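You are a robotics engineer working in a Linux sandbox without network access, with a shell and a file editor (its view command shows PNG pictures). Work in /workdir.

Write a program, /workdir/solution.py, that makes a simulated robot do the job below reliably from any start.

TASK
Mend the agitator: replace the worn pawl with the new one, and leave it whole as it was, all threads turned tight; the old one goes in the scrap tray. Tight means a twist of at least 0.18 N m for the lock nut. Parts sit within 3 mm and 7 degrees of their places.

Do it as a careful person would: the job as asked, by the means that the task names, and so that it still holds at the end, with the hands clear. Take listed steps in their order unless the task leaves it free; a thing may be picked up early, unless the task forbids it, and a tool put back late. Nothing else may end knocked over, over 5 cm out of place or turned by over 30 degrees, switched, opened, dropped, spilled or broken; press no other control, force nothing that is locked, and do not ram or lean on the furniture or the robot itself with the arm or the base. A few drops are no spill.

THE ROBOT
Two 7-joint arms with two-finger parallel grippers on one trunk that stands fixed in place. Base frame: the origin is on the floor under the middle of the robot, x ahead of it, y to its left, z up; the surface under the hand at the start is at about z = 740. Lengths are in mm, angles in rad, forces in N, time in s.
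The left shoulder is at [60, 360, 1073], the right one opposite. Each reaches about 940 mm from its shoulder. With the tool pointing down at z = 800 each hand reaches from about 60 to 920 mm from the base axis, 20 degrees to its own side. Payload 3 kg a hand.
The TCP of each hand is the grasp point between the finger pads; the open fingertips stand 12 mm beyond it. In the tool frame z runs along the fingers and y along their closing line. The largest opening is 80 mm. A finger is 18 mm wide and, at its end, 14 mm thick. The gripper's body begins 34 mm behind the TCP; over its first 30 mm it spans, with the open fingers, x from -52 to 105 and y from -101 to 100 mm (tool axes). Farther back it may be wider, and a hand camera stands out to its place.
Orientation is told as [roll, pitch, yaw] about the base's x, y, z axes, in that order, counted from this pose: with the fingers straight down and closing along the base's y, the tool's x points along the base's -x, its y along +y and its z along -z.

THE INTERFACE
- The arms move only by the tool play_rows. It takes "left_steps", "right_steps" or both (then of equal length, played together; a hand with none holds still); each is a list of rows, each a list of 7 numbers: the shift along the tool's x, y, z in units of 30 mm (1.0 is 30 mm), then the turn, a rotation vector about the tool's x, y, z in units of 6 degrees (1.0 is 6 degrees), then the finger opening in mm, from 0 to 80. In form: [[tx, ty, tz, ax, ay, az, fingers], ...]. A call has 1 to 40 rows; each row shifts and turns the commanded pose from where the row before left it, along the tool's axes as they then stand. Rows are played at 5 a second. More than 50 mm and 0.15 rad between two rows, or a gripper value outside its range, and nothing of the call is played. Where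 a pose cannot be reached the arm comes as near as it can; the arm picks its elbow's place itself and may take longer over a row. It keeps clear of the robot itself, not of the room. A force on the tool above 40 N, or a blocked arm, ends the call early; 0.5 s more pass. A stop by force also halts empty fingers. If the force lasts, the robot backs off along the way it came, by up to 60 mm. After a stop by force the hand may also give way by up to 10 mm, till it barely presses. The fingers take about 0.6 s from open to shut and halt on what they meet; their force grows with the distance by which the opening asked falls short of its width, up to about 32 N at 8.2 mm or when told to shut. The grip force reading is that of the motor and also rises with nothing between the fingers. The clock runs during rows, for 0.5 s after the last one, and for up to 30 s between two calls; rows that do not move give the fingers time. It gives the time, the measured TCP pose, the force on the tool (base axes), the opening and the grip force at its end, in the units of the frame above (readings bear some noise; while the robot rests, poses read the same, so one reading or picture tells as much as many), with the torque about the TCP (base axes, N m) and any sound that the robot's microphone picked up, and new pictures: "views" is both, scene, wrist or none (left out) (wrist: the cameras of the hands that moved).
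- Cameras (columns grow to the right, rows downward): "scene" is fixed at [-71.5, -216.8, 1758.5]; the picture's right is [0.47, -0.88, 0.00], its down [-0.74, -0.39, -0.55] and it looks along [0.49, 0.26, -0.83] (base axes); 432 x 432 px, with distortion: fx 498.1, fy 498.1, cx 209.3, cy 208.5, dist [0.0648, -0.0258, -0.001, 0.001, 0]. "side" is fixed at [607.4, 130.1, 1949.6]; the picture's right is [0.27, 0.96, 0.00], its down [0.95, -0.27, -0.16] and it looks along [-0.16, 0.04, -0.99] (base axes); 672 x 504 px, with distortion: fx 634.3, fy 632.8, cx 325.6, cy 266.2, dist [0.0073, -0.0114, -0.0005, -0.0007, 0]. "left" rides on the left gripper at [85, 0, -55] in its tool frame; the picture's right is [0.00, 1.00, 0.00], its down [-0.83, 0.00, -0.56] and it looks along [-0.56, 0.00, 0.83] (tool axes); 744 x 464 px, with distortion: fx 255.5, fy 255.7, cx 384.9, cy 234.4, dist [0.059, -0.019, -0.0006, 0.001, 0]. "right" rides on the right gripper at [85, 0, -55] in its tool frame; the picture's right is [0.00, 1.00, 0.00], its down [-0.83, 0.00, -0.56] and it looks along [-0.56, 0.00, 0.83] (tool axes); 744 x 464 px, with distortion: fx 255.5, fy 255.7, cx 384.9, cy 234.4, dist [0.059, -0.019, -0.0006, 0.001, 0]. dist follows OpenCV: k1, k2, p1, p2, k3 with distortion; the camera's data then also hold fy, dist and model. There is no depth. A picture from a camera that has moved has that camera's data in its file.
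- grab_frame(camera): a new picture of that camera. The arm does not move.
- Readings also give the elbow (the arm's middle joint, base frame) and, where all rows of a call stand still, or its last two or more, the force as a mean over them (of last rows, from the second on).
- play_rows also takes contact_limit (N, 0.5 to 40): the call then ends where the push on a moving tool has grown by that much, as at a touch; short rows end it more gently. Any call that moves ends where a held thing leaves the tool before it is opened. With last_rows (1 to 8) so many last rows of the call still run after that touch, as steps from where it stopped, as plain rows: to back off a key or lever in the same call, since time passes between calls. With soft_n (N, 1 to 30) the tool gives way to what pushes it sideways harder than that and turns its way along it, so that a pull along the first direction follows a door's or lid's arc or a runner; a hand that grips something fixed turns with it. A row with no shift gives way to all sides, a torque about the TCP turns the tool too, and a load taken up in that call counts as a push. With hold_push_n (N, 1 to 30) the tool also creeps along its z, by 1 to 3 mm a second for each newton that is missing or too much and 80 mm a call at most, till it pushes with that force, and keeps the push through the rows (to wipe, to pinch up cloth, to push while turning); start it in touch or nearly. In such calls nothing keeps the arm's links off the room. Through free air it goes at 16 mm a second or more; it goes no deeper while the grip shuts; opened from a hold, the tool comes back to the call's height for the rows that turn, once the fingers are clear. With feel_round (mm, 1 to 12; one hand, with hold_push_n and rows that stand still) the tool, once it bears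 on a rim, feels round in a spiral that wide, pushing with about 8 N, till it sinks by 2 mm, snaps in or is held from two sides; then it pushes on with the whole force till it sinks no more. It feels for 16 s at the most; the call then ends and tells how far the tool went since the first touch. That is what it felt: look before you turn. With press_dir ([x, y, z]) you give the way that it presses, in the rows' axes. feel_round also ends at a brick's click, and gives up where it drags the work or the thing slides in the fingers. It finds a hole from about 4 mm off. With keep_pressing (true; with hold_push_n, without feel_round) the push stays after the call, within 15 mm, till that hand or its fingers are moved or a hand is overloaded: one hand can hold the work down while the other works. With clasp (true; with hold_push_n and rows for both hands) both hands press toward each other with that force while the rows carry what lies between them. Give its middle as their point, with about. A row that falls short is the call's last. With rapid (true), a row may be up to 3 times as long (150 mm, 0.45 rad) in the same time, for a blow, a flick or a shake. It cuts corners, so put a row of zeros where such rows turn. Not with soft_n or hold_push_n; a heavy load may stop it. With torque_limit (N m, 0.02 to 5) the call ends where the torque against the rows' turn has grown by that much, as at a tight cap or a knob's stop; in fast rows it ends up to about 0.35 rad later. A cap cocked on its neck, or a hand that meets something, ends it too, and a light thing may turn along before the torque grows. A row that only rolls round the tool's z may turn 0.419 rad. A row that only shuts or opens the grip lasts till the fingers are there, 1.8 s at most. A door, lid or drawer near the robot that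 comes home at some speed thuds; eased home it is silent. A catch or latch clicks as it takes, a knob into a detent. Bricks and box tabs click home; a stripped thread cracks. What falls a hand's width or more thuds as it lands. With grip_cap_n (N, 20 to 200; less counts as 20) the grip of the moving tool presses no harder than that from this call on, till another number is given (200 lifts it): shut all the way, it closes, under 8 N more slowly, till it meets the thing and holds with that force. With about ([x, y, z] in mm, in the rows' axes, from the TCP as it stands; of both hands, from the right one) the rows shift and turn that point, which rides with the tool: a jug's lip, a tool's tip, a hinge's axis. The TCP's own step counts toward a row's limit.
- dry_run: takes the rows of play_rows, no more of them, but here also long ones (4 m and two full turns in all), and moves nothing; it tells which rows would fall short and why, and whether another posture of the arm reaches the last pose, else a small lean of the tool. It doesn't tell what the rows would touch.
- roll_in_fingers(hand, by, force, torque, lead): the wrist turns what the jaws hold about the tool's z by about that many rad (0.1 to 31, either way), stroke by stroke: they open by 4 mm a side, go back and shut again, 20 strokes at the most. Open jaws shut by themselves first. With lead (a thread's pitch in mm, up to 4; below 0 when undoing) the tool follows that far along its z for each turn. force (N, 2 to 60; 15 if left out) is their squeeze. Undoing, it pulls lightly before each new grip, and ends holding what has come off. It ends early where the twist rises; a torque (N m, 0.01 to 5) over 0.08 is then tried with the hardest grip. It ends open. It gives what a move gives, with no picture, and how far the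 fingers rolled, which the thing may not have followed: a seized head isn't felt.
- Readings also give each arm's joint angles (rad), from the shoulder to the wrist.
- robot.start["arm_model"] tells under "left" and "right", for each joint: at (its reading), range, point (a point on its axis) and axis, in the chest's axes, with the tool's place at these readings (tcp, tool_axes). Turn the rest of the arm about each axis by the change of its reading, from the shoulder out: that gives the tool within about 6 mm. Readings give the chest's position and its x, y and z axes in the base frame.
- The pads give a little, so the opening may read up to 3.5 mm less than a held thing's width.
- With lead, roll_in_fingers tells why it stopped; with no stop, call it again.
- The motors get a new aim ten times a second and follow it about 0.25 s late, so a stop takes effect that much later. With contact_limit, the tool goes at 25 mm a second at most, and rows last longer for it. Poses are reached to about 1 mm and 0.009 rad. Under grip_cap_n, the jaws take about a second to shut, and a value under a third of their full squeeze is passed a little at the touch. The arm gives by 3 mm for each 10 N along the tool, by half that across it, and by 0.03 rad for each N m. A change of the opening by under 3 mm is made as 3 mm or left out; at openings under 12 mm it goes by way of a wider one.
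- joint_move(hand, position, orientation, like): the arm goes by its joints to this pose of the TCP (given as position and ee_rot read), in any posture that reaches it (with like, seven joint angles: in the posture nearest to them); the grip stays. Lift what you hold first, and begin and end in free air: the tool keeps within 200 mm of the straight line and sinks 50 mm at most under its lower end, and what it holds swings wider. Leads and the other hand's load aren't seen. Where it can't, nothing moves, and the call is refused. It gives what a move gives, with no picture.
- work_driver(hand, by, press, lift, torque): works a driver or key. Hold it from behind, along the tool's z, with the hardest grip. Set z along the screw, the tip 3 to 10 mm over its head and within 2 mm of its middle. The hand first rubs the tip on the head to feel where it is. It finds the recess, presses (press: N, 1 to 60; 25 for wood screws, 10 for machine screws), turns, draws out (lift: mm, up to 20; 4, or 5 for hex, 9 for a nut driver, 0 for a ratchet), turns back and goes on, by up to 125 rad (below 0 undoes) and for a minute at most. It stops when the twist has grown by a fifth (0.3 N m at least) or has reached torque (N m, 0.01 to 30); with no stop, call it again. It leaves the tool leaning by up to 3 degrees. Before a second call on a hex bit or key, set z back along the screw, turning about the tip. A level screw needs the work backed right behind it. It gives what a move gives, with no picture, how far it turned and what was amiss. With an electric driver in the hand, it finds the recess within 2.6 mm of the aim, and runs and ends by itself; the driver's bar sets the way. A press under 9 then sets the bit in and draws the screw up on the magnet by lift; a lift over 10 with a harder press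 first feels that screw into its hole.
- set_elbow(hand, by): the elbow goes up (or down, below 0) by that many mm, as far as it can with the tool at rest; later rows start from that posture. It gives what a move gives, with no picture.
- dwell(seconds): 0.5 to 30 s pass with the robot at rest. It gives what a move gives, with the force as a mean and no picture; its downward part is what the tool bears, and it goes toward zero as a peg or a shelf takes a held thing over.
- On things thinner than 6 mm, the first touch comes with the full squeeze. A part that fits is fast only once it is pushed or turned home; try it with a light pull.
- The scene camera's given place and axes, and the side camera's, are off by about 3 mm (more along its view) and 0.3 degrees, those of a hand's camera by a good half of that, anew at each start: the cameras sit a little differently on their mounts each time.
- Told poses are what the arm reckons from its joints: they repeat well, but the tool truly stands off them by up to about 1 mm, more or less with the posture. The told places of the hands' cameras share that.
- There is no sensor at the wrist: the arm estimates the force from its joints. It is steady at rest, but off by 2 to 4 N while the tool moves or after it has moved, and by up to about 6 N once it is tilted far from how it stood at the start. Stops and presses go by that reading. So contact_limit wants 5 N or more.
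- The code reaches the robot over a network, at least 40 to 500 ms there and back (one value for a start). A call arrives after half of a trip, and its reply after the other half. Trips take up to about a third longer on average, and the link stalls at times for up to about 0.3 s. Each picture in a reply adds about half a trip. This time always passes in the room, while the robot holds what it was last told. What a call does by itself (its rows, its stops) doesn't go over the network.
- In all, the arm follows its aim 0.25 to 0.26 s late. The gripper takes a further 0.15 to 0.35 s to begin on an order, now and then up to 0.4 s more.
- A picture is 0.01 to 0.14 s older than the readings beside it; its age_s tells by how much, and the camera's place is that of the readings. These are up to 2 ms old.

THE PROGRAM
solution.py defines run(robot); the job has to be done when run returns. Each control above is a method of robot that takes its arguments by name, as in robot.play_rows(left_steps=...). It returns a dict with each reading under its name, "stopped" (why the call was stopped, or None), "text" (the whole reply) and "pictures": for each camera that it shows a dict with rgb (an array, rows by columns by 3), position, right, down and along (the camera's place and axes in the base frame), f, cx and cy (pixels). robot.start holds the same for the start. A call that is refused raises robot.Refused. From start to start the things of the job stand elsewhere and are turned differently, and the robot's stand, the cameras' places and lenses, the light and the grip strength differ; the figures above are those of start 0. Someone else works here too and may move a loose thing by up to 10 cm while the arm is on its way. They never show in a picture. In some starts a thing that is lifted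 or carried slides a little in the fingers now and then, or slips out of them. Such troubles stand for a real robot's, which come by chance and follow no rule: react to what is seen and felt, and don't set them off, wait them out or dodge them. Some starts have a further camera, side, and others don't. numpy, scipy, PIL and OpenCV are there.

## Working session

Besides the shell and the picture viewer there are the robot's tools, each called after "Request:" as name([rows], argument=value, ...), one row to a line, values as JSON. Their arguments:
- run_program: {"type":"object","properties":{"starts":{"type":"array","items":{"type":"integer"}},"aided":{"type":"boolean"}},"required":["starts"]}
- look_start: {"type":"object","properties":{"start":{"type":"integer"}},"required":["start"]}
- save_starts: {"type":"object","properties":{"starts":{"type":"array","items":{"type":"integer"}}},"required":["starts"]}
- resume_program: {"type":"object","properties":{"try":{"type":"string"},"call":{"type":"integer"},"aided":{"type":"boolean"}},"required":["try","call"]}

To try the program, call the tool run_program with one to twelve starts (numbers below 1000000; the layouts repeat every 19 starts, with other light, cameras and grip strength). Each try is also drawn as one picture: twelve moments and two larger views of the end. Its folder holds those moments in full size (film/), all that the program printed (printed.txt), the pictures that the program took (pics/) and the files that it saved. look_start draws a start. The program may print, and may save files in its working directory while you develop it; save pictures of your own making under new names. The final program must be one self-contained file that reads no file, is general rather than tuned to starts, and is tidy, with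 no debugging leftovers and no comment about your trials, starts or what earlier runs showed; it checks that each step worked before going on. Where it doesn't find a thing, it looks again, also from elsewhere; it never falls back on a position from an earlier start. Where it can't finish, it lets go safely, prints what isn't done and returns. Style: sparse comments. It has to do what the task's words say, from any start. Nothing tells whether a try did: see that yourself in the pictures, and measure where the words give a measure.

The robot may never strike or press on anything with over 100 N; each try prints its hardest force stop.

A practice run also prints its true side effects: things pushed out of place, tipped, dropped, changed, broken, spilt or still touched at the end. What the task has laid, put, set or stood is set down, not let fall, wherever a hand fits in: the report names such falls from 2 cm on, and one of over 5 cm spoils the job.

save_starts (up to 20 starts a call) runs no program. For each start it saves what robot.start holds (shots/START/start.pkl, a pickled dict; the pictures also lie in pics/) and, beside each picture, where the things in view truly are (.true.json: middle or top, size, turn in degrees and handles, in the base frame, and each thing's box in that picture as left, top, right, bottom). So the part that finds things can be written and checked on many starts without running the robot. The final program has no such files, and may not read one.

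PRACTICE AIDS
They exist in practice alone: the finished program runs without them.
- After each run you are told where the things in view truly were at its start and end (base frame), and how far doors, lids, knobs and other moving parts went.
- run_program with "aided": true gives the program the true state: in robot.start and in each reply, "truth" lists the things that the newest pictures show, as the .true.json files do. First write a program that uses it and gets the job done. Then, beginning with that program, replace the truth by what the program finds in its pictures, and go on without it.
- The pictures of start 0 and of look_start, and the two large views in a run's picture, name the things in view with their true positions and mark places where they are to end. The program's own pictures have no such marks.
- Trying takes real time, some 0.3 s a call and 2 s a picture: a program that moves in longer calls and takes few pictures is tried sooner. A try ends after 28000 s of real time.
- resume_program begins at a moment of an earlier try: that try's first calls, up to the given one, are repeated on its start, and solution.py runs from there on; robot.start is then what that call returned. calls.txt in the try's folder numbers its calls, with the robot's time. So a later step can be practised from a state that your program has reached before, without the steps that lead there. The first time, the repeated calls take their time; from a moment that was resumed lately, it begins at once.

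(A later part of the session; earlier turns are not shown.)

```bash
cd /workdir && cat src/e_arm.py src/f_hands.py
```

```text
class Arm:
    """Moves one hand in the base frame and keeps track of its commanded pose and its load."""

    def __init__(self, robot, side):
        self.robot, self.side, self.sign = robot, side, 1 if side == "left" else -1
        self.chain = Kinematics(robot.start, side)
        self.home = np.array([380.0, 520.0 * self.sign, 1150.0])
        self.opening, self.sounds, self.barred = 80.0, "", []
        self.load = self.load_offset = self.load_axes = self.load_width = None
        self.mount, self.table_colour, self.calibrated = CAMERA.copy(), None, False
        self.read(robot.start)
        self.resync()
        self.first_view = self.view()

    def read(self, reply):
        self.reply = reply
        self.position = np.array(reply[f"{self.side}_position"], float)
        self.axes = Rotation.from_euler("xyz", reply[f"{self.side}_ee_rot"]).as_matrix() @ TOOL_DOWN
        self.width = reply[f"{self.side}_gripper_width"]
        self.sounds += "".join(line for line in reply["text"].splitlines() if line.startswith("heard"))
        if self.load and (self.width < 0.5 * self.load_width or "left the tool" in (reply["stopped"] or "")):
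            part, self.load = self.load, None
            part.centre = self.position + self.axes @ self.load_offset
            self.resync()
            raise Dropped(self, part)
        return reply

    def resync(self):
        self.aim, self.aim_axes = self.position.copy(), self.axes.copy()

    def view(self):
        """The picture of the last reply; the open fingers in it tell how the camera is mounted."""
        view = View(self.reply["pictures"][self.side], self.position + self.axes @ self.mount, self.table_colour)
        self.table_colour = view.table_colour
        if not self.calibrated and self.width > 79.5:
            shift, match = fit_outline([view], lambda change: [
                ("dark", self.position + (PAD * [1, side, 1] - change) @ self.axes.T) for side in (1, -1)],
                (2, 2, 2), reach=12, convex=False)
            if match > 0.7:
                self.mount, self.calibrated = CAMERA + shift, True
                view.origin = self.position + self.axes @ self.mount
        half = self.width / 2
        for side in (1, -1):
            pad = np.r_[box((-10, 10), (half - 1, half + 15), (13,)), box((-10, 10), (half - 1, half + 19), (-6,))]
            link = np.r_[box((-11, 11), (half + 6, half + 19), (-5,)), box((-11, 11), (half + 4, half + 45), (-45,))]
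            for points in (pad, link):
                view.hide(self.position + points * [1, side, 1] @ self.axes.T)
        return view

    def look(self):
        self.play([self.still()], views="wrist")
        return self.view()

    def load_points(self):
        return self.load_offset + self.load.points @ self.load_axes.T

    def points(self, position, axes):
        """Points on the hand and its load at a pose."""
        points = hand_points(self.load_width if self.load else max(self.opening, self.width))
        if self.load:
            inner = [self.load_offset + self.load.points[::2] * [share, share, 1] @ self.load_axes.T for share in (1, 0.5, 0)]
            points = np.concatenate([points, *inner])
        return position + points @ axes.T

    def high_point(self, position, axes):
        """A point high over a position, drawn in toward the shoulder if that is out of reach."""
        for share in np.arange(0, 0.4, 0.04):
            point = at(position + share * (self.chain.shoulder - position), max(HIGH, position[2]))
            if self.chain.solve(point, axes)[1] > 0.12:
                return point
        return at(position, max(HIGH, position[2]))

    def wrist_yaw(self, position, axes):
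        """The hand's yaw, counted so that the wrist never has to turn past its end."""
        middle = bearing(position - self.chain.shoulder) - 45 * self.sign
        return middle + wrap(yaw_of(axes) - middle)

    def path(self, start, end, step, spin):
        """Evenly spaced poses along a straight line, without the first."""
        (here, here_axes), (there, there_axes) = start, end
        yaw = self.wrist_yaw(there, there_axes) - self.wrist_yaw(here, here_axes)
        if angle_between(here_axes, there_axes) < 10:
            yaw = wrap(yaw)
        tilt = Rotation.from_matrix(here_axes.T @ turn("z", -yaw) @ there_axes).as_rotvec()
        count = int(np.ceil(max(1.0, norm(there - here) / step, (abs(yaw) + np.degrees(norm(tilt))) / spin)))
        return [(here + share * (there - here), turn("z", share * yaw) @ here_axes @ Rotation.from_rotvec(share * tilt).as_matrix())
                for share in np.arange(1, count + 1) / count]

    def rows(self, poses):
        rows = []
        for (here, here_axes), (there, there_axes) in zip([(self.aim, self.aim_axes)] + poses, poses):
            twist = Rotation.from_matrix(here_axes.T @ there_axes).as_rotvec(degrees=True)
            rows.append([float(value) for value in (*here_axes.T @ (there - here) / 30, *twist / 6, self.opening)])
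        return rows

    def still(self):
        return [0.0] * 6 + [self.opening]

    def play(self, rows, **options):
        return self.read(self.robot.play_rows(**{f"{self.side}_steps": rows}, **options))

    def through(self, corners, step, spin):
        starts = [(self.aim, self.aim_axes)] + corners
        return [pose for start, end in zip(starts, corners) for pose in self.path(start, end, step, spin)]

    def postures(self, corners):
        """The joint angles that the arm is likely to pass through."""
        postures = [np.array(self.reply[f"{self.side}_joint angles"], float)]
        for pose in self.through(corners, 60, 20):
            posture = self.chain.descend(postures[-1], *pose)
            postures.append(postures[-1] if posture is None else posture)
        return postures

    def can_follow(self, corners):
        poses = self.through(corners, 150, 30)
        poses = [poses[round(i)] for i in np.linspace(0, len(poses) - 1, min(len(poses), 40))]
        return "fall short" not in self.robot.dry_run(**{f"{self.side}_steps": self.rows(poses)})["text"]

    def move(self, position, axes=None, step=35.0, via=(), **options):
        """Go in a straight line, or by way of other poses; True if the move ran to its end."""
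        axes = self.aim_axes if axes is None else axes
        rows = self.rows(self.through([*via, (position, axes)], step, 8.2))
        for first in range(0, len(rows), 40):
            if self.play(rows[first:first + 40], **options)["stopped"]:
                self.resync()
                return False
        if norm(self.position - position) > 3 or angle_between(self.axes, axes) > 2:
            self.resync()
            return False
        # The aim is not reported, so its estimate is drawn toward the readings.
        drift = Rotation.from_matrix(axes.T @ self.axes).as_rotvec()
        self.aim = position + 0.5 * (self.position - position)
        self.aim_axes = axes @ Rotation.from_rotvec(0.5 * drift).as_matrix()
        return True

    def go(self, position, axes=None, step=35.0, via=()):
        """A move through free air, which has to arrive."""
        axes = self.aim_axes if axes is None else axes
        if self.move(position, axes, step, via):
            return
        stopped = self.reply["stopped"]
        self.fingers(self.opening)
        if stopped or norm(self.position - position) > 40 or not self.move(position, axes, step):
            self.give_up(position, axes)

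    def give_up(self, position, axes):
        self.barred.append((position, axes))
        raise Unreachable(f"the {self.side} hand could not get to {np.round(position)}")

    def is_barred(self, position, axes):
        return any(apart(position, point) < 45 and angle_between(axes, pose) < 11 for point, pose in self.barred)

    def settle(self, position, axes):
        """Arrive precisely; the arm ignores steps under a millimetre, so it retries from above."""
        self.go(position, axes, step=12)
        for _ in range(3):
            if apart(self.position, position) <= 0.5 and angle_between(self.axes, axes) < 0.6:
                return
            self.go(position + 3 * UP, axes)
            self.go(position, axes)

    def lower(self, target, axes, step=3.0):
        """Go down to a touch a little past the target; gives the height left over it."""
        for _ in range(3):
            before = self.position[2]
            arrived = self.move(target - 4 * UP, axes, step=step, contact_limit=6)
            if arrived or self.position[2] < target[2] + 1.5 or before - self.position[2] < 1.0:
                break
        return float(self.position[2] - target[2])

    def swing(self, position, axes, target=None):
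        """Go by the joints, into a good posture for the pose or a later target; False if there is no such way."""
        posture = self.chain.leading_to(position if target is None else target, position, axes)
        if posture is None:
            return False
        angles = Rotation.from_matrix(axes @ TOOL_DOWN).as_euler("xyz")
        try:
            self.read(self.robot.joint_move(hand=self.side, position=position.tolist(), orientation=angles.tolist(),
                                            like=posture.tolist()))
        except self.robot.Refused:
            return False
        self.resync()
        return True

    def fingers(self, opening):
        self.opening = float(opening)
        if opening > 0:
            self.load = None
        self.play([self.still()] * 2)

    def press_down(self, newtons, rows=5, **options):
        self.play([self.still()] * rows, hold_push_n=newtons, press_dir=(self.aim_axes.T @ -UP).tolist(), **options)
        self.resync()
        return self.reply["stopped"] or ""

    def roll(self, **options):
        """Turn the nut stroke by stroke; gives why that stopped."""
        self.load = None
        self.read(self.robot.roll_in_fingers(hand=self.side, **options))
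        self.resync()
        self.opening = float(np.clip(self.width, 0, 80))
        return self.reply["stopped"] or ""


@dataclass(eq=False)
class Grip:
    """A way to take a part: by a point on its axis, height over its middle, that lies depth beyond the TCP.

    spare is the opening beyond its width, tip_to the lean in which a toppled part is to be set down.
    """

    arm: Arm
    part: Part
    yaw: float
    lean: float
    height: float
    depth: float
    cost: float = 0.0
    spare: float = 24.0
    overhead: bool = False
    tip_to: float = None

    @property
    def axes(self):
        return hand_pose(self.yaw, self.lean)

    @property
    def position(self):
        point = self.part.centre + self.height * self.part.axes[:, 2] - self.depth * self.axes[:, 2]
        return at(point, max(point[2], TABLE + 2.5 - (hand_points(80) @ self.axes[2]).min()))

    @property
    def width(self):
        _, width = self.part.neck if self.part.upright else self.part.waist
        return width or float(np.ptp(self.part.body() @ self.axes[:, 1]))

    @property
    def opening(self):
        return min(80.0, self.width + self.spare)

    def clears_palm(self):
        return ((self.part.body() - self.position) @ self.axes[:, 2]).min() > -33

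    def lookouts(self):
        """Where the hand looks from: high up, with the camera over the part, and just over it."""
        position = self.position
        hover = position + 135 * UP + (25 + (0.4 if self.lean > 0 else 1.3) * self.lean) * heading(self.yaw)
        near = at(position, max(self.part.top[2] + 32, position[2] + 28))
        if not self.overhead:
            return [hover, near]
        over = self.part.top - self.axes @ [68.0, 0.0, 50.0]
        over[2] = max(over[2], near[2])
        return [over, near] if self.part.place == "seat" else [hover, over, near]


class Hands:
    """Moving, searching, gripping and setting down, with both arms."""

    def __init__(self, robot, parts):
        self.robot = robot
        self.arms = self.left, self.right = Arm(robot, "left"), Arm(robot, "right")
        self.room = Room(parts)

    def other(self, arm):
        return self.right if arm is self.left else self.left

    def rate(self, arm, positions, axes, points, skip=(), agitator=True):
        """Room round the hand and ease of the arm, each the least over the positions."""
        room = min(self.room.clearance(position + points @ axes.T, skip, agitator) for position in positions)
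        ease = np.inf
        for position in positions:
            if room < 2 or ease < 0 or arm.is_barred(position, axes):
                return room, -1.0
            posture, here = arm.chain.solve(position, axes)
            ease = min(ease, here)
            if posture is not None:
                room = min(room, self.forearm_room(arm, posture))
        return room, ease

    def forearm_room(self, arm, posture):
        return self.room.clearance(arm.chain.forearm(posture)) - FOREARM

    def best_grip(self, grips, least_room=3.0, least_ease=0.08):
        best, best_score = None, -np.inf
        for grip in sorted(grips, key=lambda grip: grip.cost):
            if 2 - grip.cost <= best_score:
                break
            room, ease = self.rate(grip.arm, [grip.position] + grip.lookouts(), grip.axes, hand_points(grip.opening),
                                   [grip.part], grip.part.place != "seat")
            score = min(room / 25, 1) + min(ease / 0.4, 1) - grip.cost
            if room >= least_room and ease >= least_ease and score > best_score and grip.clears_palm():
                best, best_score = grip, score
        return best

    def route(self, arm, goal, axes):
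        """Poses along a clear way, from over the hand to the goal. A load is carried low."""
        start = at(arm.aim, 0), arm.aim_axes
        poses = [start] + arm.path(start, (at(goal, 0), axes), 25, 8)
        points = np.array([arm.points(*pose) for pose in poses])
        least = ndimage.maximum_filter1d((self.room.safe_height(points) - points[..., 2]).max(axis=1), 3)
        straight = np.linspace(arm.aim[2], goal[2], len(poses))
        if arm.load:
            straight[1:-1] = TABLE
        index = np.arange(len(poses))
        heights = (np.maximum(least, straight) - 22 * np.abs(index[:, None] - index)).max(axis=1)
        return [(at(position, z), pose) for (position, pose), z in zip(poses, heights)] + [(goal, axes)]

    def follow(self, arm, route):
        first, *across, last, goal = route
        for (position, axes), via in ((first, ()), (last, across), (goal, ())):
            if norm(position - arm.aim) > 1.5 or angle_between(axes, arm.aim_axes) > 1:
                arm.go(position, axes, via=via)

    def rise(self, arm):
        if arm.aim[2] < HIGH - 5:
            try:
                self.follow(arm, self.route(arm, arm.high_point(arm.aim, arm.aim_axes), arm.aim_axes))
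            except Unreachable:
                if arm.position[2] < SHAFT_TOP:
                    raise

    def go_home(self, arm):
        if norm(arm.position - arm.home) > 20:
            self.rise(arm)
            if not arm.swing(arm.home, hand_pose()):
                arm.move(arm.home, hand_pose())

    def travel(self, arm, goal, axes, onward=()):
        """Go to a pose, in a posture from which the onward positions can be reached too."""
        self.go_home(self.other(arm))
        high, home = (arm.high_point(goal, axes), axes), (arm.home, hand_pose())
        ways = [[], [(*high, [goal, *onward][-1])], [home, high]]
        if abs(lean_of(axes) - lean_of(arm.axes)) > 25 and not arm.load:
            ways.pop(0)
        for swings in ways:
            for pose in swings:
                self.rise(arm)
                arm.swing(*pose)
            route = self.route(arm, goal, axes)
            if self.is_safe(arm, route + [(position, axes) for position in onward], bool(swings)):
                return self.follow(arm, route)
        arm.give_up(goal, axes)

    def is_safe(self, arm, corners, any_posture):
        """Whether the arm can pass through these poses with its forearm clear, and end in a good posture."""
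        postures, good = arm.postures(corners), arm.chain.solve(*corners[-1])[0]
        if not any_posture and good is not None and np.abs(postures[-1] - good).max() > 1.3:
            return False
        now, *later = (self.forearm_room(arm, posture) for posture in postures)
        return min(later) > min(now - 2, 0) and arm.can_follow(corners)

    def scan(self, view, arm=None, farthest=800):
        """Follow the things on the table in a picture."""
        view = view.without([self.room.agitator_body()])
        if arm and arm.load:
            view.hide(arm.position + (arm.load_offset + 1.3 * (arm.load_points() - arm.load_offset)) @ arm.axes.T)
        for part in self.room.parts:
            if part.place in ("table", "lost"):
                part.track(view, self.room.standing([part]), farthest)
        self.room.mark(view)

    def look(self, arm):
        view = arm.look()
        self.scan(view, arm)
        return view

    def look_over(self, point, yaw):
        """A picture of the table round a point; None if no hand gets there."""
        position, axes = at(point, TABLE + 270), hand_pose(yaw)
        if self.room.clearance(position + hand_points(80) @ axes.T) < 20:
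            position = at(point, HIGH)
        arm = max(self.arms, key=lambda arm: arm.chain.solve(position, axes)[1])
        if self.rate(arm, [position], axes, hand_points(80))[1] < 0.1:
            return None
        with suppress(Unreachable):
            arm.opening = 80.0
            self.travel(arm, position, axes)
            return self.look(arm)

    def search(self, part):
        """Look for a lost part from one place after another; True once it is seen."""
        axis = self.room.axis
        last = axis + [0, -200, 0] if part.centre is None else part.centre
        stands = [(last, yaw) for yaw in (0, -90, 90)]
        stands += [(axis + [x, y, 0], yaw) for x, y, yaw in ((-120, 260, 0), (60, 170, -40), (-150, 0, 0), (-120, -260, 0),
                                                             (60, -170, 40), (140, -330, 0))]
        for point, yaw in stands:
            self.look_over(point, yaw)
            if part.place != "lost":
                return True
        for arm in self.arms:
            self.go_home(arm)
        self.scan(View(self.robot.grab_frame(camera="scene")["pictures"]["scene"]), farthest=1600)
        return part.place != "lost"

    def approach(self, grip):
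        """Come down over a part, looking; gives the last two views, or None if the part is elsewhere."""
        arm, planned, views = grip.arm, grip.part.centre, []
        arm.opening = grip.opening
        first, *onward = grip.lookouts()
        self.travel(arm, first, grip.axes, onward + [grip.position])
        for number in range(len(onward) + 1):
            if number:
                arm.go(grip.lookouts()[number], grip.axes)
            views.append(self.look(arm))
            if apart(grip.part.centre, planned) > 20:
                return None
        return views[-2:]

    def close_on(self, grip):
        """Go down from the last lookout and take the part; False if the fingers don't find it."""
        arm, part = grip.arm, grip.part
        slack = 7 if part.tumbled else 3
        arm.settle(grip.position + 8 * UP, grip.axes)
        if not arm.move(grip.position, grip.axes, step=3, contact_limit=6):
            arm.move(grip.position, grip.axes, step=3, contact_limit=6)
        if arm.position[2] < grip.position[2] + slack:
            arm.fingers(0)
            if abs(arm.width + 0.8 - grip.width) < slack:
                self.hold(arm, part)
                return True
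            arm.fingers(grip.opening)
        arm.go(grip.lookouts()[-1], grip.axes, step=15)
        return False

    def hold(self, arm, part):
        arm.load, arm.load_width, part.place, part.misses = part, arm.width, "hand", []
        arm.load_offset = arm.axes.T @ (part.centre - arm.position) * [1, 0, 1]
        arm.load_axes = arm.aim_axes.T @ part.axes

    def standing_pose(self, arm, spot, axes, level=TABLE):
        """Where the TCP is when the load stands on a spot."""
        return at(spot - axes @ arm.load_offset, level - arm.points(np.zeros(3), axes)[:, 2].min())

    def can_stand(self, arm, spot, axes, level=TABLE, skip=(), least_room=15.0, least_ease=0.25):
        position = self.standing_pose(arm, spot, axes, level)
        points = np.r_[hand_points(min(80, arm.load_width + 24)), arm.load_points()]
        room, ease = self.rate(arm, [position, position + 135 * UP], axes, points, skip)
        return room >= least_room and ease >= least_ease

    def places(self, arm, poses, near, suits):
        """Spots and hand poses for standing the load: easy ones that suit it first."""
        spots, part = self.room.free_spots(arm.load, near), copy.copy(arm.load)
        for least_ease, choice, reach, choosy in ((0.5, 3, 25, True), (0.35, 5, 60, True), (0.2, 12, 150, True),
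                                                  (0.2, 5, 60, False), (0.1, 12, 150, False)):
            for spot in spots[:reach]:
                for axes in poses[:choice]:
                    part.lay(spot, axes @ arm.load_axes)
                    if self.can_stand(arm, spot, axes, least_ease=least_ease) and (not choosy or suits(part)):
                        yield spot, axes

    def put_on_table(self, arm, yaw, lean, near, suits=lambda part: True):
        """Stand the load on a free spot, with the hand's yaw as near to the given one as may be."""
        poses = [hand_pose(yaw + slack, lean) for slack in sorted(range(-150, 181, 30), key=abs)]
        for _ in range(6):
            spot, axes = next(self.places(arm, poses, near, suits), (None, None))
            if spot is None:
                break
            with suppress(Unreachable):
                target = self.standing_pose(arm, spot, axes)
                self.travel(arm, target + 40 * UP, axes, [target])
                self.look(arm)
                if self.can_stand(arm, spot, axes, least_room=8, least_ease=0):
                    return self.set_down(arm, spot, axes)
        raise Failed(f"there is no free place for the {arm.load.name}")

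    def set_down(self, arm, spot, axes, level=TABLE):
        part = arm.load
        arm.lower(self.standing_pose(arm, spot, axes, level), axes, step=4)
        part.lay(arm.position + arm.axes @ arm.load_offset, arm.axes @ arm.load_axes, level)
        part.doubt, part.examined = (20.0, False) if part.tumbled else (2.0, part.examined)
        arm.fingers(min(80, arm.load_width + (24 if level == TABLE else 10)))
        arm.move(at(arm.aim, max(part.top[2] + 32, arm.aim[2] + 28)), step=15)
```

```bash
cd /workdir && sed -n 1,290p src/g_job.py
```

```text
@dataclass
class Seat:
    """Where a part sat, and the hand that took it from there."""

    centre: np.ndarray
    yaw: float
    arm: Arm
    axes: np.ndarray


class Job(Hands):
    """The repair, step by step."""

    def __init__(self, robot):
        pawl = np.r_[box((-6, 5.6), (-11, 11), (-6.5, 8.5)), box((-4.7, 4.3), (-9.7, 9.7), (-8.5,))]
        tray = np.r_[box((-60, 60), (-39, 39), (-14, 14)), box((-54, 54), (-45, 45), (-14, 14))]
        self.cap = Part("cap", "blue", rings((28.6, 30.3), (27.8, -30.3)), 211.3, perch=2, neck=(13.5, 58), waist=(0, 57))
        self.nut = Part("lock nut", "black", rings((15.2, 8), (15.2, -2), (7, -8)), 197, perch=8, neck=(6, 30), waist=(3, 30))
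        self.auger = Part("auger", "white", rings((25, 46), (28, 40), (53, -8), (55, -32), (42, -46)), 143,
                          neck=(40, 56), waist=(38, 56), tilts=(117, 180))
        self.retainer = Part("retainer", "black", rings((11, 10), (28, -5), (28, -10)), 137,
                             neck=(8.8, 22), waist=(-7.5, 56), tilts=(140, 180))
        self.worn = Part("worn pawl", "brown", pawl, 118.5)
        self.new = Part("new pawl", "orange", pawl, 118.5)
        self.tray = Part("scrap tray", "red", tray, tilts=())
        self.new.place = self.tray.place = "lost"
        self.stack = [self.cap, self.nut, self.auger, self.retainer]
        super().__init__(robot, self.stack + [self.worn, self.new, self.tray])

    def steps(self):
        yield "find the agitator, the new pawl and the tray", self.survey
        for part in self.stack:
            yield f"take off the {part.name}", lambda part=part: self.take_off(part)
        yield "find the worn pawl", self.find_worn
        yield "put the worn pawl in the scrap tray", self.scrap_worn
        yield "fit the new pawl", self.fit_new
        for part in reversed(self.stack):
            yield f"refit the {part.name}", lambda part=part: self.put_back(part)

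    def carry_out(self, step):
        """Do a step, and take it up again after a slip or a bad fit."""
        for tries_left in range(5, -1, -1):
            try:
                return step()
            except (Dropped, Misplaced) as trouble:
                if not tries_left:
                    raise
                print(f"Trying again: {trouble}.")
                if isinstance(trouble, Dropped):
                    self.recover(trouble.arm, trouble.part)

    def recover(self, arm, part):
        """Get clear of a part that has slipped and find where it came to rest."""
        part.lose()
        arm.fingers(min(80, arm.load_width + 10))
        arm.move(arm.aim + 40 * UP, step=8)
        self.locate(part)

    # Looking

    def first_views(self):
        yield from (arm.first_view for arm in self.arms)
        yield from (View(picture) for name, picture in self.robot.start["pictures"].items() if name in ("scene", "side"))
        for x, y in ((600, 250), (450, 100), (650, 50), (450, 400)):
            self.left.swing(np.array([x, y, HIGH + 80]), hand_pose())
            yield self.left.look()

    def survey(self):
        arm, cap = self.left, self.cap
        level = cap.level - cap.half_height
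        self.go_home(self.right)
        for view in self.first_views():
            for _ in range(3):
                found = cap.sightings(view, level)
                if not found or cap.centre is not None and apart(found[0].centre, cap.centre) < 10:
                    break
                cap.centre = found[0].centre
                if not arm.swing(at(cap.centre, HIGH), hand_pose()):
                    arm.move(at(cap.centre, HIGH), hand_pose())
                view = arm.look()
            if found:
                break
            cap.centre = None
        else:
            raise Failed("the agitator could not be found")
        cap.centre, views = found[0].centre, []
        for yaw in (95, 5, -85, -175):
            arm.move(at(cap.centre, cap.top[2] + 50), hand_pose(bearing(cap.centre - arm.chain.shoulder) + yaw))
            views.append(arm.look())
        if not self.measure(cap, views):
            raise Failed("the cap could not be measured")
        self.set_axis(cap)
        for each in [self.left.first_view, self.right.first_view, view] + views:
            self.scan(each)
        for part in (self.new, self.tray):
            self.find(part)

    def set_axis(self, part):
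        self.room.axis = at(part.centre, TABLE)
        for other in self.stack:
            if other.place == "seat" and other != part:
                other.centre = at(part.centre, other.level)

    def marks(self, part, shift=(0.0, 0.0, 0.0), twist=0.0):
        """The outlines by which a part is measured: pairs of paint and points."""
        centre = part.centre + shift
        if part.place != "seat":
            if part == self.auger and part.upright:
                return [("dark", centre + rings((4.8, 46)))]
            return [(part.paint, part.body(shift, twist))]
        if part in (self.cap, self.nut):
            return [("blue" if part == self.cap else "dark", part.body(shift))]
        if part == self.new:
            return [("orange", part.body(shift, twist).clip([-np.inf, -np.inf, TABLE + 115], np.inf))]
        base = centre - (part.level - TABLE) * UP
        if part == self.auger:
            return [("light", base + rings((108.7, 12), count=64))]
        carrier = rings((37.6, 115), (37.6, 100), count=48)
        if part == self.retainer:
            return [("dark", base + carrier)]
        base = base - PAWL_CIRCLE * heading(part.yaw + twist)
        pawl = box((PAWL_CIRCLE - 6, PAWL_CIRCLE + 5.6), (-11, 11), (115, 127))
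        return [("dark", base + carrier)] + [("orange", base + pawl @ turn("z", part.yaw + twist + yaw).T)
                                             for yaw in (90, 180, 270)]

    def measure(self, part, views, lift=1.0):
        """Fit a part's place to close views; lift is the doubt about its height. Gives the match, 0 if it is poor."""
        if part.place == "table":
            views = [view.without(self.room.in_front(part, view.origin)) for view in views]
        shift = best_shift(views[:1], self.marks(part), 12)
        change, match = fit_outline(views, lambda change: self.marks(part, shift + change[:3], change[3]),
                                    (3, 3, lift, 8 if part.has_yaw else 0.01))
        if match < 0.45:
            return 0.0
        part.centre, part.yaw, part.doubt = part.centre + shift + change[:3], part.yaw + change[3], 1.0
        return match

    def find(self, part):
        """Get hold of a lost part's place: on the table, in the tray or back on its seat."""
        if part.place != "lost" or self.search(part):
            return
        if not part.tumbled:
            part.lose()
            self.find(part)
        elif part == self.worn and self.in_tray(self.look_over(self.tray.centre, 0)):
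            part.place = "tray"
        elif part.seat and not part.ruled_out(part.seat.centre):
            self.note_seated(part, part.perch)
        else:
            raise Failed(f"the {part.name} could not be found")

    def note_seated(self, part, height=0.0):
        part.place, part.centre, part.yaw, part.rest = "seat", part.seat.centre + height * UP, part.seat.yaw, part.rests[0]
        part.tumbled = False

    def miss(self, part):
        """Note that a part isn't where or how it was thought to be."""
        part.misses.append(part.centre)
        if part.place == "table" or part.seat and part.ruled_out(part.centre):
            part.lose(tumbled=len(part.misses) > 1 or part.place == "seat")

    def unsure(self, part):
        return part.place == "lost" or part.place == "table" and not part.examined and (part.tumbled or part == self.new)

    def locate(self, part):
        """Make sure of where a part is and how it lies."""
        for attempt in range(8):
            self.find(part)
            if not self.unsure(part):
                return
            with suppress(Unreachable):
                self.examine(part, wrap(70 * attempt, 240))
        raise Failed(f"the {part.name} could not be made out")

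    def viewing_grip(self, part, liked_yaw):
        """A grip that stays short of the part however it lies, for the sake of its lookouts."""
        clear = max(np.ptp(part.points @ rest[2]) for rest in part.rests) + 4 - part.half_height
        for depth in clear + np.array([0, 40, 90]):
            grip = self.best_grip(
                Grip(arm, part, liked_yaw + yaw, lean, 0, depth, abs(lean) / 40 + abs(yaw) / 400, spare=80, overhead=True)
                for arm in self.arms for yaw in range(-180, 180, 20) for lean in (0, -20, 20, -33))
            if grip:
                return grip

    def examine(self, part, liked_yaw):
        """Find out from close by which way up a part lies and where it faces."""
        grip = self.viewing_grip(part, liked_yaw)
        if grip is None:
            return self.miss(part)
        views = self.approach(grip)
        if views is None:
            return
        trials = [seen for seen in part.sightings(views[0]) if apart(seen.centre, part.centre) < 25] if part.tumbled else [part]
        best, best_match = None, 0.3
        for trial in trials:
            match = self.measure(trial, views, 4 if part.tumbled else 1) + part.likeness(trial)
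            lift = trial.centre[2] - trial.half_height - TABLE
            match -= (lift - np.clip(lift, 0, 8 if self.room.on_plate(trial) else 0)) ** 2 / 80
            if match > best_match:
                best, best_match = trial, match
        if best is None:
            return self.miss(part)
        part.adopt(best)
        part.examined = True
        if part == self.new and not part.lying:
            self.find_teeth(views[0])
        if part == self.cap and not part.lying:
            part.rest = part.rests[-1 if self.shows_socket(views[0]) else 0]
        if part.examined and part.upright and not self.room.on_plate(part):
            part.tumbled = False

    def find_teeth(self, view):
        """Turn the new pawl toward its teeth, which ripple one long edge; their phase tells which way is up."""
        pawl, along = self.new, np.linspace(-9.5, 9.5, 39)
        self.measure(pawl, [view], 0.01)
        wave = np.hanning(43)[2:-2] * np.exp(2j * np.pi * along / 4.4)
        edge = box((4.4, 5.0, 5.6), along, (8.5,))
        ripples = []
        for yaw in (pawl.yaw, pawl.yaw + 180):
            pixels = view.project(pawl.centre + edge @ turn("z", yaw).T)
            lines = np.array([view.sample(paint, pixels) for paint in ("orange", "light")]).reshape(6, -1)
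            ripples.append((lines - lines.mean(axis=1, keepdims=True)) @ wave)
        front, back = np.abs(ripples).sum(axis=1)
        pawl.examined = max(front, back) > 2 * min(front, back)
        pawl.yaw = wrap(pawl.yaw + 180 * (back > front))
        phase = np.angle(ripples[int(back > front)].sum(), deg=True)
        pawl.rest = pawl.rests[-1 if pawl.tumbled and abs(wrap(phase + 80)) < 90 else 0]

    def shows_socket(self, view):
        """Whether the cap turns its underside up, which has a small ring in its middle."""
        steps = np.linspace(-6, 6, 13)
        middles = self.cap.top + box(steps, steps, (-20,))[:, None]
        inside, ring, outside = (view.sample("light", view.project(middles + rings((radius, 0)))) for radius in (4, 6, 8))
        return np.median(2 * ring - inside - outside, axis=1).max() > 0.2

    def in_tray(self, view):
        """Whether a picture shows something lying in the tray."""
        outlines = view.blobs("red") if view else []
        if not outlines:
            return False
        inside = cv2.fillConvexPoly(np.zeros_like(view.hidden), max(outlines, key=cv2.contourArea).astype(np.int32), 1)
        odd = cv2.erode(inside, np.ones((9, 9), np.uint8)) & (view.paints["red"] < 0.45) & (view.hidden == 0)
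        return cv2.erode(odd, np.ones((3, 3), np.uint8)).sum() > 8

    # Taking

    def round_grips(self, part):
        lean, depth, liked = (43, 3.7, 90) if part == self.retainer else (0, 0, 0)
        liked = yaw_of(part.seat.axes) if part.seat else liked
        return [Grip(self.left, part, liked + yaw, lean, part.neck[0], depth, abs(yaw) / 400 + cost, overhead=overhead)
                for yaw in range(-180, 180, 15) for overhead, cost in ([(False, 0)] if lean else [(True, 0), (False, 0.8)])
                if overhead or lean or part.place != "seat"]

    def pocket_grip(self, arm, pawl, cost=0.0):
        """The grip that fits beside the shaft: by the pawl's ends, leaning over its teeth."""
        return Grip(arm, pawl, wrap(pawl.yaw + 180), -35, 9.9, 4.4, cost, spare=16)

    def plain_grips(self, part, arms):
        """Grips from above, for moving a part as it lies."""
        height, depth = (part.neck[0], 0) if part.upright else (part.waist[0], 6 * part.round_body)
        period = 90 if not part.round_body else 180 if part.lying else 15
        yaws = [(wrap(part.yaw + yaw), abs(wrap(yaw, period))) for yaw in range(0, 360, 15)]
        return [Grip(arm, part, yaw, lean, height, depth, abs(lean) / 50 + abs(yaw) / 600 + skew / 10)
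                for arm in arms for yaw, skew in yaws if skew <= 30 for lean in (0, -20, 20, -33, 33)]

    def righting_grips(self, part):
        """Grips from the side of a toppled part's top, from which the hand can tip it up."""
        if part.upright or part == self.worn:
            return []
        step = 360 if part.lying else 30 if part.round_body else 90
        return [Grip(arm, part, wrap(part.yaw + yaw + 180 * (lean < 0)), lean, part.waist[0], 10, cost, tip_to=50 if lean < 0 else -33)
                for arm in self.arms for yaw in range(0, 360, step)
                for lean, cost in ((50, 0), (-33, 0), (43, 0.2), (-25, 0.2), (35, 0.4))]

    def inspect(self, grip):
        """Come down over a part and fit the grip to it; False if the grip has to be planned anew."""
        part, before, yaw, opening = grip.part, grip.part.centre, grip.part.yaw, grip.opening
        views = self.approach(grip)
        if views is None or self.unsure(part):
            return False
        lift = 3 if part.place == "seat" and part.seat else 1
        if not (self.measure(part, views, lift) or part.examined and self.measure(part, views[:1], 0.1)):
            self.miss(part)
            return False
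        if part.place == "seat" and part == self.auger and apart(part.centre, before) < 3:
            part.centre = before
        elif part.place == "seat" and part in self.stack and not part.seat:
            self.set_axis(part)
```

```bash
cd /workdir && sed -n 290,560p src/g_job.py
```

```text
            self.set_axis(part)
        error = wrap(part.yaw - yaw, 90) if part.has_yaw else 0.0
        grip.yaw += error
        return abs(error) < 20 and abs(opening - grip.opening) < 4

    def take(self, part, grips):
        """Get a part into one of the wanted grips, standing it up or moving it first if need be."""
        for _ in range(16):
            self.locate(part)
            seated = part.place == "seat"
            if seated:
                grip = wanted = self.best_grip(grips(part))
            else:
                wanted = self.best_grip(grips(part), 8, 0.15) if not part.tumbled or part == self.worn else None
                grip = wanted or self.best_grip(self.righting_grips(part)) or self.best_grip(self.plain_grips(part, self.arms))
            if grip is None:
                break
            try:
                if not self.inspect(grip):
                    continue
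                if not self.close_on(grip):
                    self.miss(part)
                    continue
            except Unreachable:
                continue
            if seated:
                self.lift_off(grip)
            if wanted:
                return grip
            self.relocate(grip, grips)
        raise Failed(f"the {part.name} could not be gripped")

    def relocate(self, grip, grips):
        """Stand the held part, tipped up if the grip is for that, where it can be taken as wanted."""
        part, yaw, near = grip.part, grip.yaw, grip.part.centre
        if part.upright or part == self.worn:
            side = part.seat.arm.sign if part != self.worn else -1
            near = self.room.axis + [-20, 230 * side, 0]
            yaw += yaw_of(part.seat.axes) + 180 - part.yaw if part == self.new else 0
        self.put_on_table(grip.arm, yaw, grip.tip_to or grip.lean, near,
                          lambda laid: self.best_grip(self.righting_grips(laid) or grips(laid), 12, 0.2))

    def lift_off(self, grip):
        """Draw the gripped part slowly off its seat."""
        arm, part = grip.arm, grip.part
        part.seat = part.seat or Seat(part.centre, part.yaw, arm, grip.axes)
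        if part == self.nut:
            self.unscrew(arm)
        start = arm.aim
        arm.go(start + 20 * UP, step=2)
        if part in self.stack:
            arm.go(at(start, max(start[2] + 30, SHAFT_TOP + 20 - (arm.load_points() @ arm.axes[2]).min())), step=8)
        else:
            arm.go(arm.aim + 32 * heading(part.yaw), step=8)

    def unscrew(self, arm):
        depth = arm.load_offset[2]
        for stroke in range(7):
            if "come off" in arm.roll(by=-20, force=30, lead=-1.25, **({} if stroke else {"torque": 1.0})):
                break
        else:
            self.note_seated(self.nut)
            arm.fingers(55)
            raise Misplaced("the lock nut does not come off")
        arm.fingers(0)
        self.nut.centre, arm.aim_axes = arm.position + depth * arm.axes[:, 2], arm.axes
        if abs(arm.width - arm.load_width) > 3:
            raise Dropped(arm, self.nut)
        self.hold(arm, self.nut)

    def take_off(self, part):
        if part.place == "seat":
            grip = self.take(part, self.round_grips)
            self.put_on_table(grip.arm, grip.yaw, grip.lean, self.room.axis + [-40, 200, 0],
                              lambda laid: self.best_grip(self.round_grips(laid), 12, 0.2))

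    # The pawls

    def find_worn(self):
        arm, axis = self.left, self.room.axis
        for yaw in (0, -45, 45):
            with suppress(Unreachable):
                self.travel(arm, at(axis + 60 * heading(yaw), TABLE + 250), hand_pose(yaw))
            view = self.look(arm)
            pixels = view.project(axis + rings((PAWL_CIRCLE, 127), count=360))
            orange, brown = (ndimage.uniform_filter1d(view.sample(paint, pixels), 45, mode="wrap") for paint in ("orange", "brown"))
            sound = np.array([np.roll(orange, -quarter) for quarter in (90, 180, 270)])
            pocket = int(np.argmax(sound.sum(axis=0) - orange))
            if np.median(sound[:, pocket]) > max(0.5, 2 * orange[pocket]) and brown[pocket] > 0.2:
                self.worn.yaw = float(pocket)
                self.worn.centre = at(axis + PAWL_CIRCLE * heading(pocket), self.worn.level)
                return
        raise Failed("no worn pawl is to be seen in the carrier")

    def scrap_worn(self):
        pawl = self.worn
        arms = [arm for arm in self.arms if arm.chain.solve(self.tray.top + 100 * UP, hand_pose(0, -20))[1] > 0.1]

        def grips(part):
            if part.place == "seat":
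                return [self.pocket_grip(arm, part, 0 if arm in arms else 0.7) for arm in self.arms]
            return self.plain_grips(part, arms or self.arms)

        for _ in range(3):
            self.locate(pawl)
            if pawl.place == "tray":
                return
            grip = self.take(pawl, grips)
            if self.lay_in_tray(grip.arm):
                return
            arms = [self.other(grip.arm)]
            self.relocate(grip, grips)
        raise Failed("the scrap tray could not be reached")

    def tray_pose(self, arm):
        yaws = sorted(range(-180, 180, 20), key=lambda yaw: abs(wrap(yaw - self.tray.yaw - 90, 180)) + 0.4 * abs(yaw))
        leans = sorted((0, -20, 20), key=lambda lean: abs(lean - lean_of(arm.axes)))
        poses = (hand_pose(yaw, lean) for least_ease in (0.3, 0.1) for lean in leans for yaw in yaws
                 if self.can_stand(arm, self.tray.centre, hand_pose(yaw, lean), TRAY_FLOOR, [self.tray], 10, least_ease))
        return next(poses, None)

    def lay_in_tray(self, arm):
        """Set the worn pawl down in the tray; False if this arm can't."""
        for _ in range(6):
            axes, spot = self.tray_pose(arm), self.tray.centre
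            if axes is None:
                break
            target = self.standing_pose(arm, spot, axes, TRAY_FLOOR)
            with suppress(Unreachable):
                self.travel(arm, target + 42 * UP, axes, [target, target + 130 * UP])
                view = self.look(arm)
                floor = view.project(at(spot, TRAY_FLOOR) + rings((28, 0)))
                if np.sum(view.shows(floor) & (view.sample("red", floor) < 0.4)) > 0.35 * view.shows(floor).sum():
                    arm.go(target + 130 * UP)
                    self.look(arm)
                    continue
                self.set_down(arm, spot, axes, TRAY_FLOOR)
                self.worn.place = "tray"
                arm.move(target + 110 * UP)
                if not self.in_tray(self.look(arm)):
                    self.worn.lose()
                    raise Misplaced("the worn pawl is not in the tray")
                return True
        return False

    def fit_new(self):
        seat = self.new.seat = self.worn.seat
        grip = self.take(self.new, lambda pawl: [self.pocket_grip(seat.arm, pawl)])
        self.let_go(grip, self.insert(grip.arm, 18, 1.5, 32 * heading(seat.yaw)))

    # Building up

    def insert(self, arm, height, slack, aside=0.0):
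        """Lower the load from a height onto its seat, feeling for the way in where it sticks.

        slack is how early a touch may come, since a part can slide down in the fingers.
        """
        part, axes = arm.load, arm.load.seat.axes
        target = part.seat.centre - axes @ arm.load_offset
        depth = target[2] + part.perch
        self.travel(arm, target + aside + (height + 8) * UP, axes, [target])
        for _ in range(3):
            arm.go(target + (height + 5) * UP, axes, step=8)
            arm.settle(target + height * UP, axes)
            for _ in range(3):
                gap = arm.lower(at(arm.aim, depth), axes)
                if gap < slack:
                    return True
                held = "two sides" in arm.press_down(10, feel_round=4)
                left = arm.position[2] - depth
                if left < slack + 5 * held:
                    return True
                if left > gap - 1.5:
                    break
            arm.go(at(arm.aim, target[2] + height), step=5)
        raise Failed(f"the {part.name} does not go into its place")

    def press_cap(self, arm):
        """Push the cap home; True once it has snapped."""
        touch = arm.position
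        for newtons in (22, 30):
            if "snap" not in arm.sounds:
                arm.press_down(newtons, rows=10)
        if "snap" not in arm.sounds:
            arm.move(arm.aim + 8 * UP, step=3)
            arm.move(at(arm.aim, touch[2] - 16), step=1.5, contact_limit=36)
        return "snap" in arm.sounds

    def screw_on(self, arm):
        """Turn the nut down; True once it is tight."""
        return any("twist" in arm.roll(by=25, force=20, lead=1.25, torque=0.3) for _ in range(7))

    def put_back(self, part):
        grip = self.take(part, self.round_grips)
        height = SHAFT_TOP + 14 - (part.level - part.half_height)
        if part == self.cap:
            grip.arm.sounds = ""
            fast = self.insert(grip.arm, height, 2.5) and self.press_cap(grip.arm)
        elif part == self.nut:
            fast = self.insert(grip.arm, height, 6) and self.screw_on(grip.arm)
        else:
            fast = self.insert(grip.arm, height, 10)
        self.let_go(grip, fast)

    def let_go(self, grip, fast):
        """Release a fitted part, draw back and see that it sits."""
        arm, part = grip.arm, grip.part
        arm.fingers(grip.opening)
        self.note_seated(part)
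        grip.yaw, views = yaw_of(arm.axes), []
        for position in grip.lookouts()[::-1]:
            arm.move(position, grip.axes, step=15)
            views.insert(0, self.look(arm))
        if part in (self.auger, self.retainer):
            return
        if not (self.measure(part, views, 3) and fast and part.centre[2] < part.seat.centre[2] + 2.2):
            raise Misplaced(f"the {part.name} does not sit fast in its place")

    def withdraw(self):
        """Stand whatever is held on the table and take both hands away."""
        for arm in self.arms:
            if arm.load:
                with suppress(Failed):
                    arm.move(arm.aim + 20 * UP, step=4)
                    self.put_on_table(arm, yaw_of(arm.axes), lean_of(arm.axes), arm.position)
            if arm.load:
                with suppress(Dropped):
                    arm.lower(at(arm.aim, TABLE + 15), arm.aim_axes, step=5)
            arm.fingers(min(80, arm.width + 12))
        for arm in self.arms:
            self.go_home(arm)


def run(robot):
    job = Job(robot)
    steps = list(job.steps())
    try:
        while steps:
            job.carry_out(steps[0][1])
            steps.pop(0)
    except (Failed, robot.Refused) as reason:
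        print(f"Stopped: {reason}.")
        print("Not done: " + "; ".join(name for name, _ in steps) + ".")
    else:
        print("The agitator is mended.")
    try:
        job.withdraw()
    except (Failed, robot.Refused) as reason:
        print(f"The hands are not clear: {reason}.")
```

Request:
run_program(starts=[53,54,57,58,59,60,61,62,63,64,66,67], aided=true)

```text
start 53: the program ran to its end; ended at 826 s after 339 calls; force stops 0; side effects: none; picture: runs/025_start53/film.png
truly, at the start (base frame, mm): new pawl middle [580.0, -94.0, 748.0], turned -115.0 degrees; agitator auger middle [660.0, 210.0, 883.0], turned -90.0 degrees; softener cap middle [660.0, 210.0, 952.0], turned -90.0 degrees; scrap tray top [678.0, -56.0, 744.0], turned -81.0 degrees; agitator base middle [660.0, 210.0, 847.0], turned -90.0 degrees
truly, at the end (base frame, mm): new pawl middle [634.0, 210.0, 858.0], turned 180.0 degrees; ratchet pawl middle [660.0, 184.0, 858.0], turned -90.0 degrees; ratchet pawl middle [686.0, 210.0, 858.0], turned 0.0 degrees; pawl retainer middle [660.0, 209.0, 877.0], turned -109.0 degrees; agitator auger middle [452.0, 717.0, 784.0], turned -151.0 degrees; lock nut middle [539.0, 480.0, 748.0], turned -90.0 degrees; softener cap middle [630.0, 421.0, 770.0], turned -90.0 degrees; worn pawl middle [676.0, -57.0, 752.0], turned -180.0 degrees; scrap tray top [679.0, -56.0, 744.0], turned -81.0 degrees
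Trying again: the auger slipped out of the fingers.
Stopped: the auger could not be found.
Not done: refit the auger; refit the lock nut; refit the cap.

start 54: the program ran to its end; ended at 843 s after 308 calls; force stops 0; side effects: none; picture: runs/025_start54/film.png
truly, at the start (base frame, mm): new pawl middle [423.0, -4.0, 748.0], turned 131.0 degrees; agitator auger middle [510.0, 160.0, 883.0], turned -90.0 degrees; softener cap middle [510.0, 160.0, 952.0], turned -90.0 degrees; scrap tray top [479.0, -151.0, 744.0], turned -11.0 degrees; agitator base middle [510.0, 160.0, 847.0], turned -90.0 degrees; scrap tray middle [479.0, -151.0, 754.0], turned -11.0 degrees
truly, at the end (base frame, mm): new pawl middle [484.0, 161.0, 858.0], turned 179.0 degrees; agitator auger middle [510.0, 161.0, 883.0], turned 152.0 degrees; softener cap middle [510.0, 160.0, 952.0], turned -16.0 degrees; worn pawl middle [479.0, -154.0, 752.0], turned -100.0 degrees; scrap tray top [479.0, -151.0, 744.0], turned -11.0 degrees
The agitator is mended.

start 57: the program ran to its end; ended at 908 s after 358 calls; force stops 0; side effects: none; picture: runs/025_start57/film.png
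truly, at the start (base frame, mm): new pawl middle [351.0, -161.0, 748.0], turned -77.0 degrees; agitator auger middle [460.0, 110.0, 883.0], turned -90.0 degrees; softener cap middle [460.0, 110.0, 952.0], turned -90.0 degrees; scrap tray top [649.0, -119.0, 744.0], turned -112.0 degrees; leaflet middle [741.0, 348.0, 873.0], turned -98.0 degrees; scrap tray middle [649.0, -119.0, 754.0], turned -112.0 degrees
truly, at the end (base frame, mm): new pawl middle [433.0, 111.0, 858.0], turned 180.0 degrees; agitator auger middle [460.0, 110.0, 883.0], turned -90.0 degrees; softener cap middle [460.0, 110.0, 952.0], turned -91.0 degrees; worn pawl middle [648.0, -118.0, 752.0], turned 160.0 degrees; scrap tray top [649.0, -119.0, 744.0], turned -112.0 degrees
Trying again: the new pawl slipped out of the fingers.
The agitator is mended.

start 58: the program ran to its end; ended at 933 s after 408 calls; force stops 0; side effects: none; picture: runs/025_start58/film.png
truly, at the start (base frame, mm): new pawl middle [565.0, -59.0, 748.0], turned 7.0 degrees; agitator auger middle [660.0, 160.0, 883.0], turned -90.0 degrees; softener cap middle [660.0, 160.0, 952.0], turned -90.0 degrees; scrap tray top [861.0, -111.0, 744.0], turned -67.0 degrees
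truly, at the end (base frame, mm): new pawl middle [634.0, 161.0, 858.0], turned 180.0 degrees; agitator auger middle [660.0, 160.0, 883.0], turned -95.0 degrees; softener cap middle [660.0, 160.0, 952.0], turned -90.0 degrees; worn pawl middle [859.0, -114.0, 752.0], turned -160.0 degrees; scrap tray top [862.0, -110.0, 744.0], turned -67.0 degrees
Trying again: the lock nut slipped out of the fingers.
Trying again: the new pawl slipped out of the fingers.
The agitator is mended.

start 59: the program ran to its end; ended at 826 s after 272 calls; force stops 0; side effects: none; picture: runs/025_start59/film.png
truly, at the start (base frame, mm): new pawl middle [460.0, 172.0, 748.0], turned -27.0 degrees; agitator auger middle [660.0, 260.0, 883.0], turned -90.0 degrees; softener cap middle [660.0, 260.0, 952.0], turned -90.0 degrees; scrap tray top [684.0, 23.0, 744.0], turned -17.0 degrees
truly, at the end (base frame, mm): new pawl middle [633.0, 260.0, 858.0], turned 180.0 degrees; agitator auger middle [660.0, 261.0, 883.0], turned -90.0 degrees; softener cap middle [660.0, 260.0, 952.0], turned -29.0 degrees; worn pawl middle [684.0, 19.0, 752.0], turned -120.0 degrees; scrap tray top [685.0, 23.0, 744.0], turned -17.0 degrees
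The agitator is mended.

start 60: the program ran to its end; ended at 887 s after 373 calls; force stops 1, the hardest at 40 N; side effects: none; picture: runs/025_start60/film.png
truly, at the start (base frame, mm): new pawl middle [575.0, 0.0, 748.0], turned 112.0 degrees; agitator auger middle [560.0, 160.0, 883.0], turned -90.0 degrees; softener cap middle [560.0, 160.0, 952.0], turned -90.0 degrees; scrap tray top [503.0, -96.0, 744.0], turned -84.0 degrees
truly, at the end (base frame, mm): new pawl middle [533.0, 159.0, 858.0], turned -180.0 degrees; agitator auger middle [559.0, 160.0, 883.0], turned -90.0 degrees; softener cap middle [560.0, 160.0, 952.0], turned 30.0 degrees; worn pawl middle [499.0, -97.0, 752.0], turned 180.0 degrees; scrap tray top [503.0, -96.0, 744.0], turned -84.0 degrees
Trying again: the retainer slipped out of the fingers.
Trying again: the retainer slipped out of the fingers.
The agitator is mended.

start 61: the program ran to its end; ended at 789 s after 295 calls; force stops 0; side effects: none; picture: runs/025_start61/film.png
truly, at the start (base frame, mm): new pawl middle [427.0, -100.0, 748.0], turned 122.0 degrees; agitator auger middle [610.0, 210.0, 883.0], turned -90.0 degrees; softener cap middle [610.0, 210.0, 952.0], turned -90.0 degrees; scrap tray top [677.0, -43.0, 744.0], turned 119.0 degrees
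truly, at the end (base frame, mm): new pawl middle [583.0, 209.0, 858.0], turned 180.0 degrees; agitator auger middle [610.0, 211.0, 883.0], turned -88.0 degrees; softener cap middle [610.0, 210.0, 952.0], turned -76.0 degrees; worn pawl middle [675.0, -46.0, 752.0], turned -160.0 degrees; scrap tray top [677.0, -43.0, 744.0], turned 119.0 degrees
The agitator is mended.

start 62: the program ran to its end; ended at 766 s after 296 calls; force stops 0; side effects: none; picture: runs/025_start62/film.png
truly, at the start (base frame, mm): new pawl middle [448.0, -94.0, 748.0], turned -163.0 degrees; agitator auger middle [610.0, 210.0, 883.0], turned -90.0 degrees; softener cap middle [610.0, 210.0, 952.0], turned -90.0 degrees; scrap tray top [632.0, -97.0, 744.0], turned 65.0 degrees; scrap tray middle [632.0, -97.0, 754.0], turned 65.0 degrees
truly, at the end (base frame, mm): new pawl middle [584.0, 210.0, 858.0], turned 179.0 degrees; agitator auger middle [610.0, 210.0, 883.0], turned -90.0 degrees; softener cap middle [610.0, 210.0, 952.0], turned -75.0 degrees; worn pawl middle [629.0, -97.0, 752.0], turned 160.0 degrees; scrap tray top [632.0, -97.0, 744.0], turned 65.0 degrees
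The agitator is mended.

start 63: the program ran to its end; ended at 737 s after 275 calls; force stops 0; side effects: none; picture: runs/025_start63/film.png
truly, at the start (base frame, mm): new pawl middle [580.0, 107.0, 748.0], turned -48.0 degrees; agitator auger middle [610.0, 260.0, 883.0], turned -90.0 degrees; softener cap middle [610.0, 260.0, 952.0], turned -90.0 degrees; scrap tray top [590.0, -94.0, 744.0], turned -2.0 degrees
truly, at the end (base frame, mm): new pawl middle [583.0, 260.0, 858.0], turned -180.0 degrees; agitator auger middle [610.0, 260.0, 883.0], turned -91.0 degrees; softener cap middle [610.0, 260.0, 952.0], turned -90.0 degrees; worn pawl middle [589.0, -98.0, 752.0], turned -100.0 degrees; scrap tray top [590.0, -94.0, 744.0], turned -2.0 degrees
The agitator is mended.

start 64: the program ran to its end; ended at 858 s after 290 calls; force stops 0; side effects: none; picture: runs/025_start64/film.png
truly, at the start (base frame, mm): new pawl middle [593.0, -22.0, 748.0], turned -7.0 degrees; agitator auger middle [660.0, 310.0, 883.0], turned -90.0 degrees; softener cap middle [660.0, 310.0, 952.0], turned -90.0 degrees; scrap tray top [727.0, 94.0, 744.0], turned -60.0 degrees
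truly, at the end (base frame, mm): new pawl middle [634.0, 311.0, 858.0], turned 180.0 degrees; agitator auger middle [660.0, 310.0, 883.0], turned -90.0 degrees; softener cap middle [660.0, 310.0, 952.0], turned -90.0 degrees; worn pawl middle [725.0, 93.0, 752.0], turned -159.0 degrees; scrap tray top [728.0, 94.0, 744.0], turned -60.0 degrees
The agitator is mended.

start 66: the program ran to its end; ended at 758 s after 291 calls; force stops 0; side effects: none; picture: runs/025_start66/film.png
truly, at the start (base frame, mm): new pawl middle [525.0, -64.0, 748.0], turned 104.0 degrees; agitator auger middle [610.0, 160.0, 883.0], turned -90.0 degrees; softener cap middle [610.0, 160.0, 952.0], turned -90.0 degrees; scrap tray top [684.0, -19.0, 744.0], turned -180.0 degrees
truly, at the end (base frame, mm): new pawl middle [584.0, 160.0, 858.0], turned 180.0 degrees; agitator auger middle [611.0, 161.0, 883.0], turned -91.0 degrees; softener cap middle [610.0, 160.0, 952.0], turned -90.0 degrees; worn pawl middle [684.0, -23.0, 752.0], turned -100.0 degrees; scrap tray top [684.0, -19.0, 744.0], turned -180.0 degrees
The agitator is mended.

start 67: the program ran to its end; ended at 753 s after 292 calls; force stops 0; side effects: none; picture: runs/025_start67/film.png
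truly, at the start (base frame, mm): new pawl middle [573.0, -141.0, 748.0], turned -61.0 degrees; agitator auger middle [760.0, 110.0, 883.0], turned -90.0 degrees; softener cap middle [760.0, 110.0, 952.0], turned -90.0 degrees; scrap tray top [823.0, -107.0, 744.0], turned 166.0 degrees; agitator base middle [760.0, 110.0, 847.0], turned -90.0 degrees
truly, at the end (base frame, mm): new pawl middle [733.0, 109.0, 858.0], turned 180.0 degrees; agitator auger middle [760.0, 110.0, 883.0], turned -91.0 degrees; softener cap middle [760.0, 110.0, 952.0], turned -91.0 degrees; worn pawl middle [824.0, -110.0, 752.0], turned -100.0 degrees; scrap tray top [824.0, -106.0, 744.0], turned 166.0 degrees
The agitator is mended.
```

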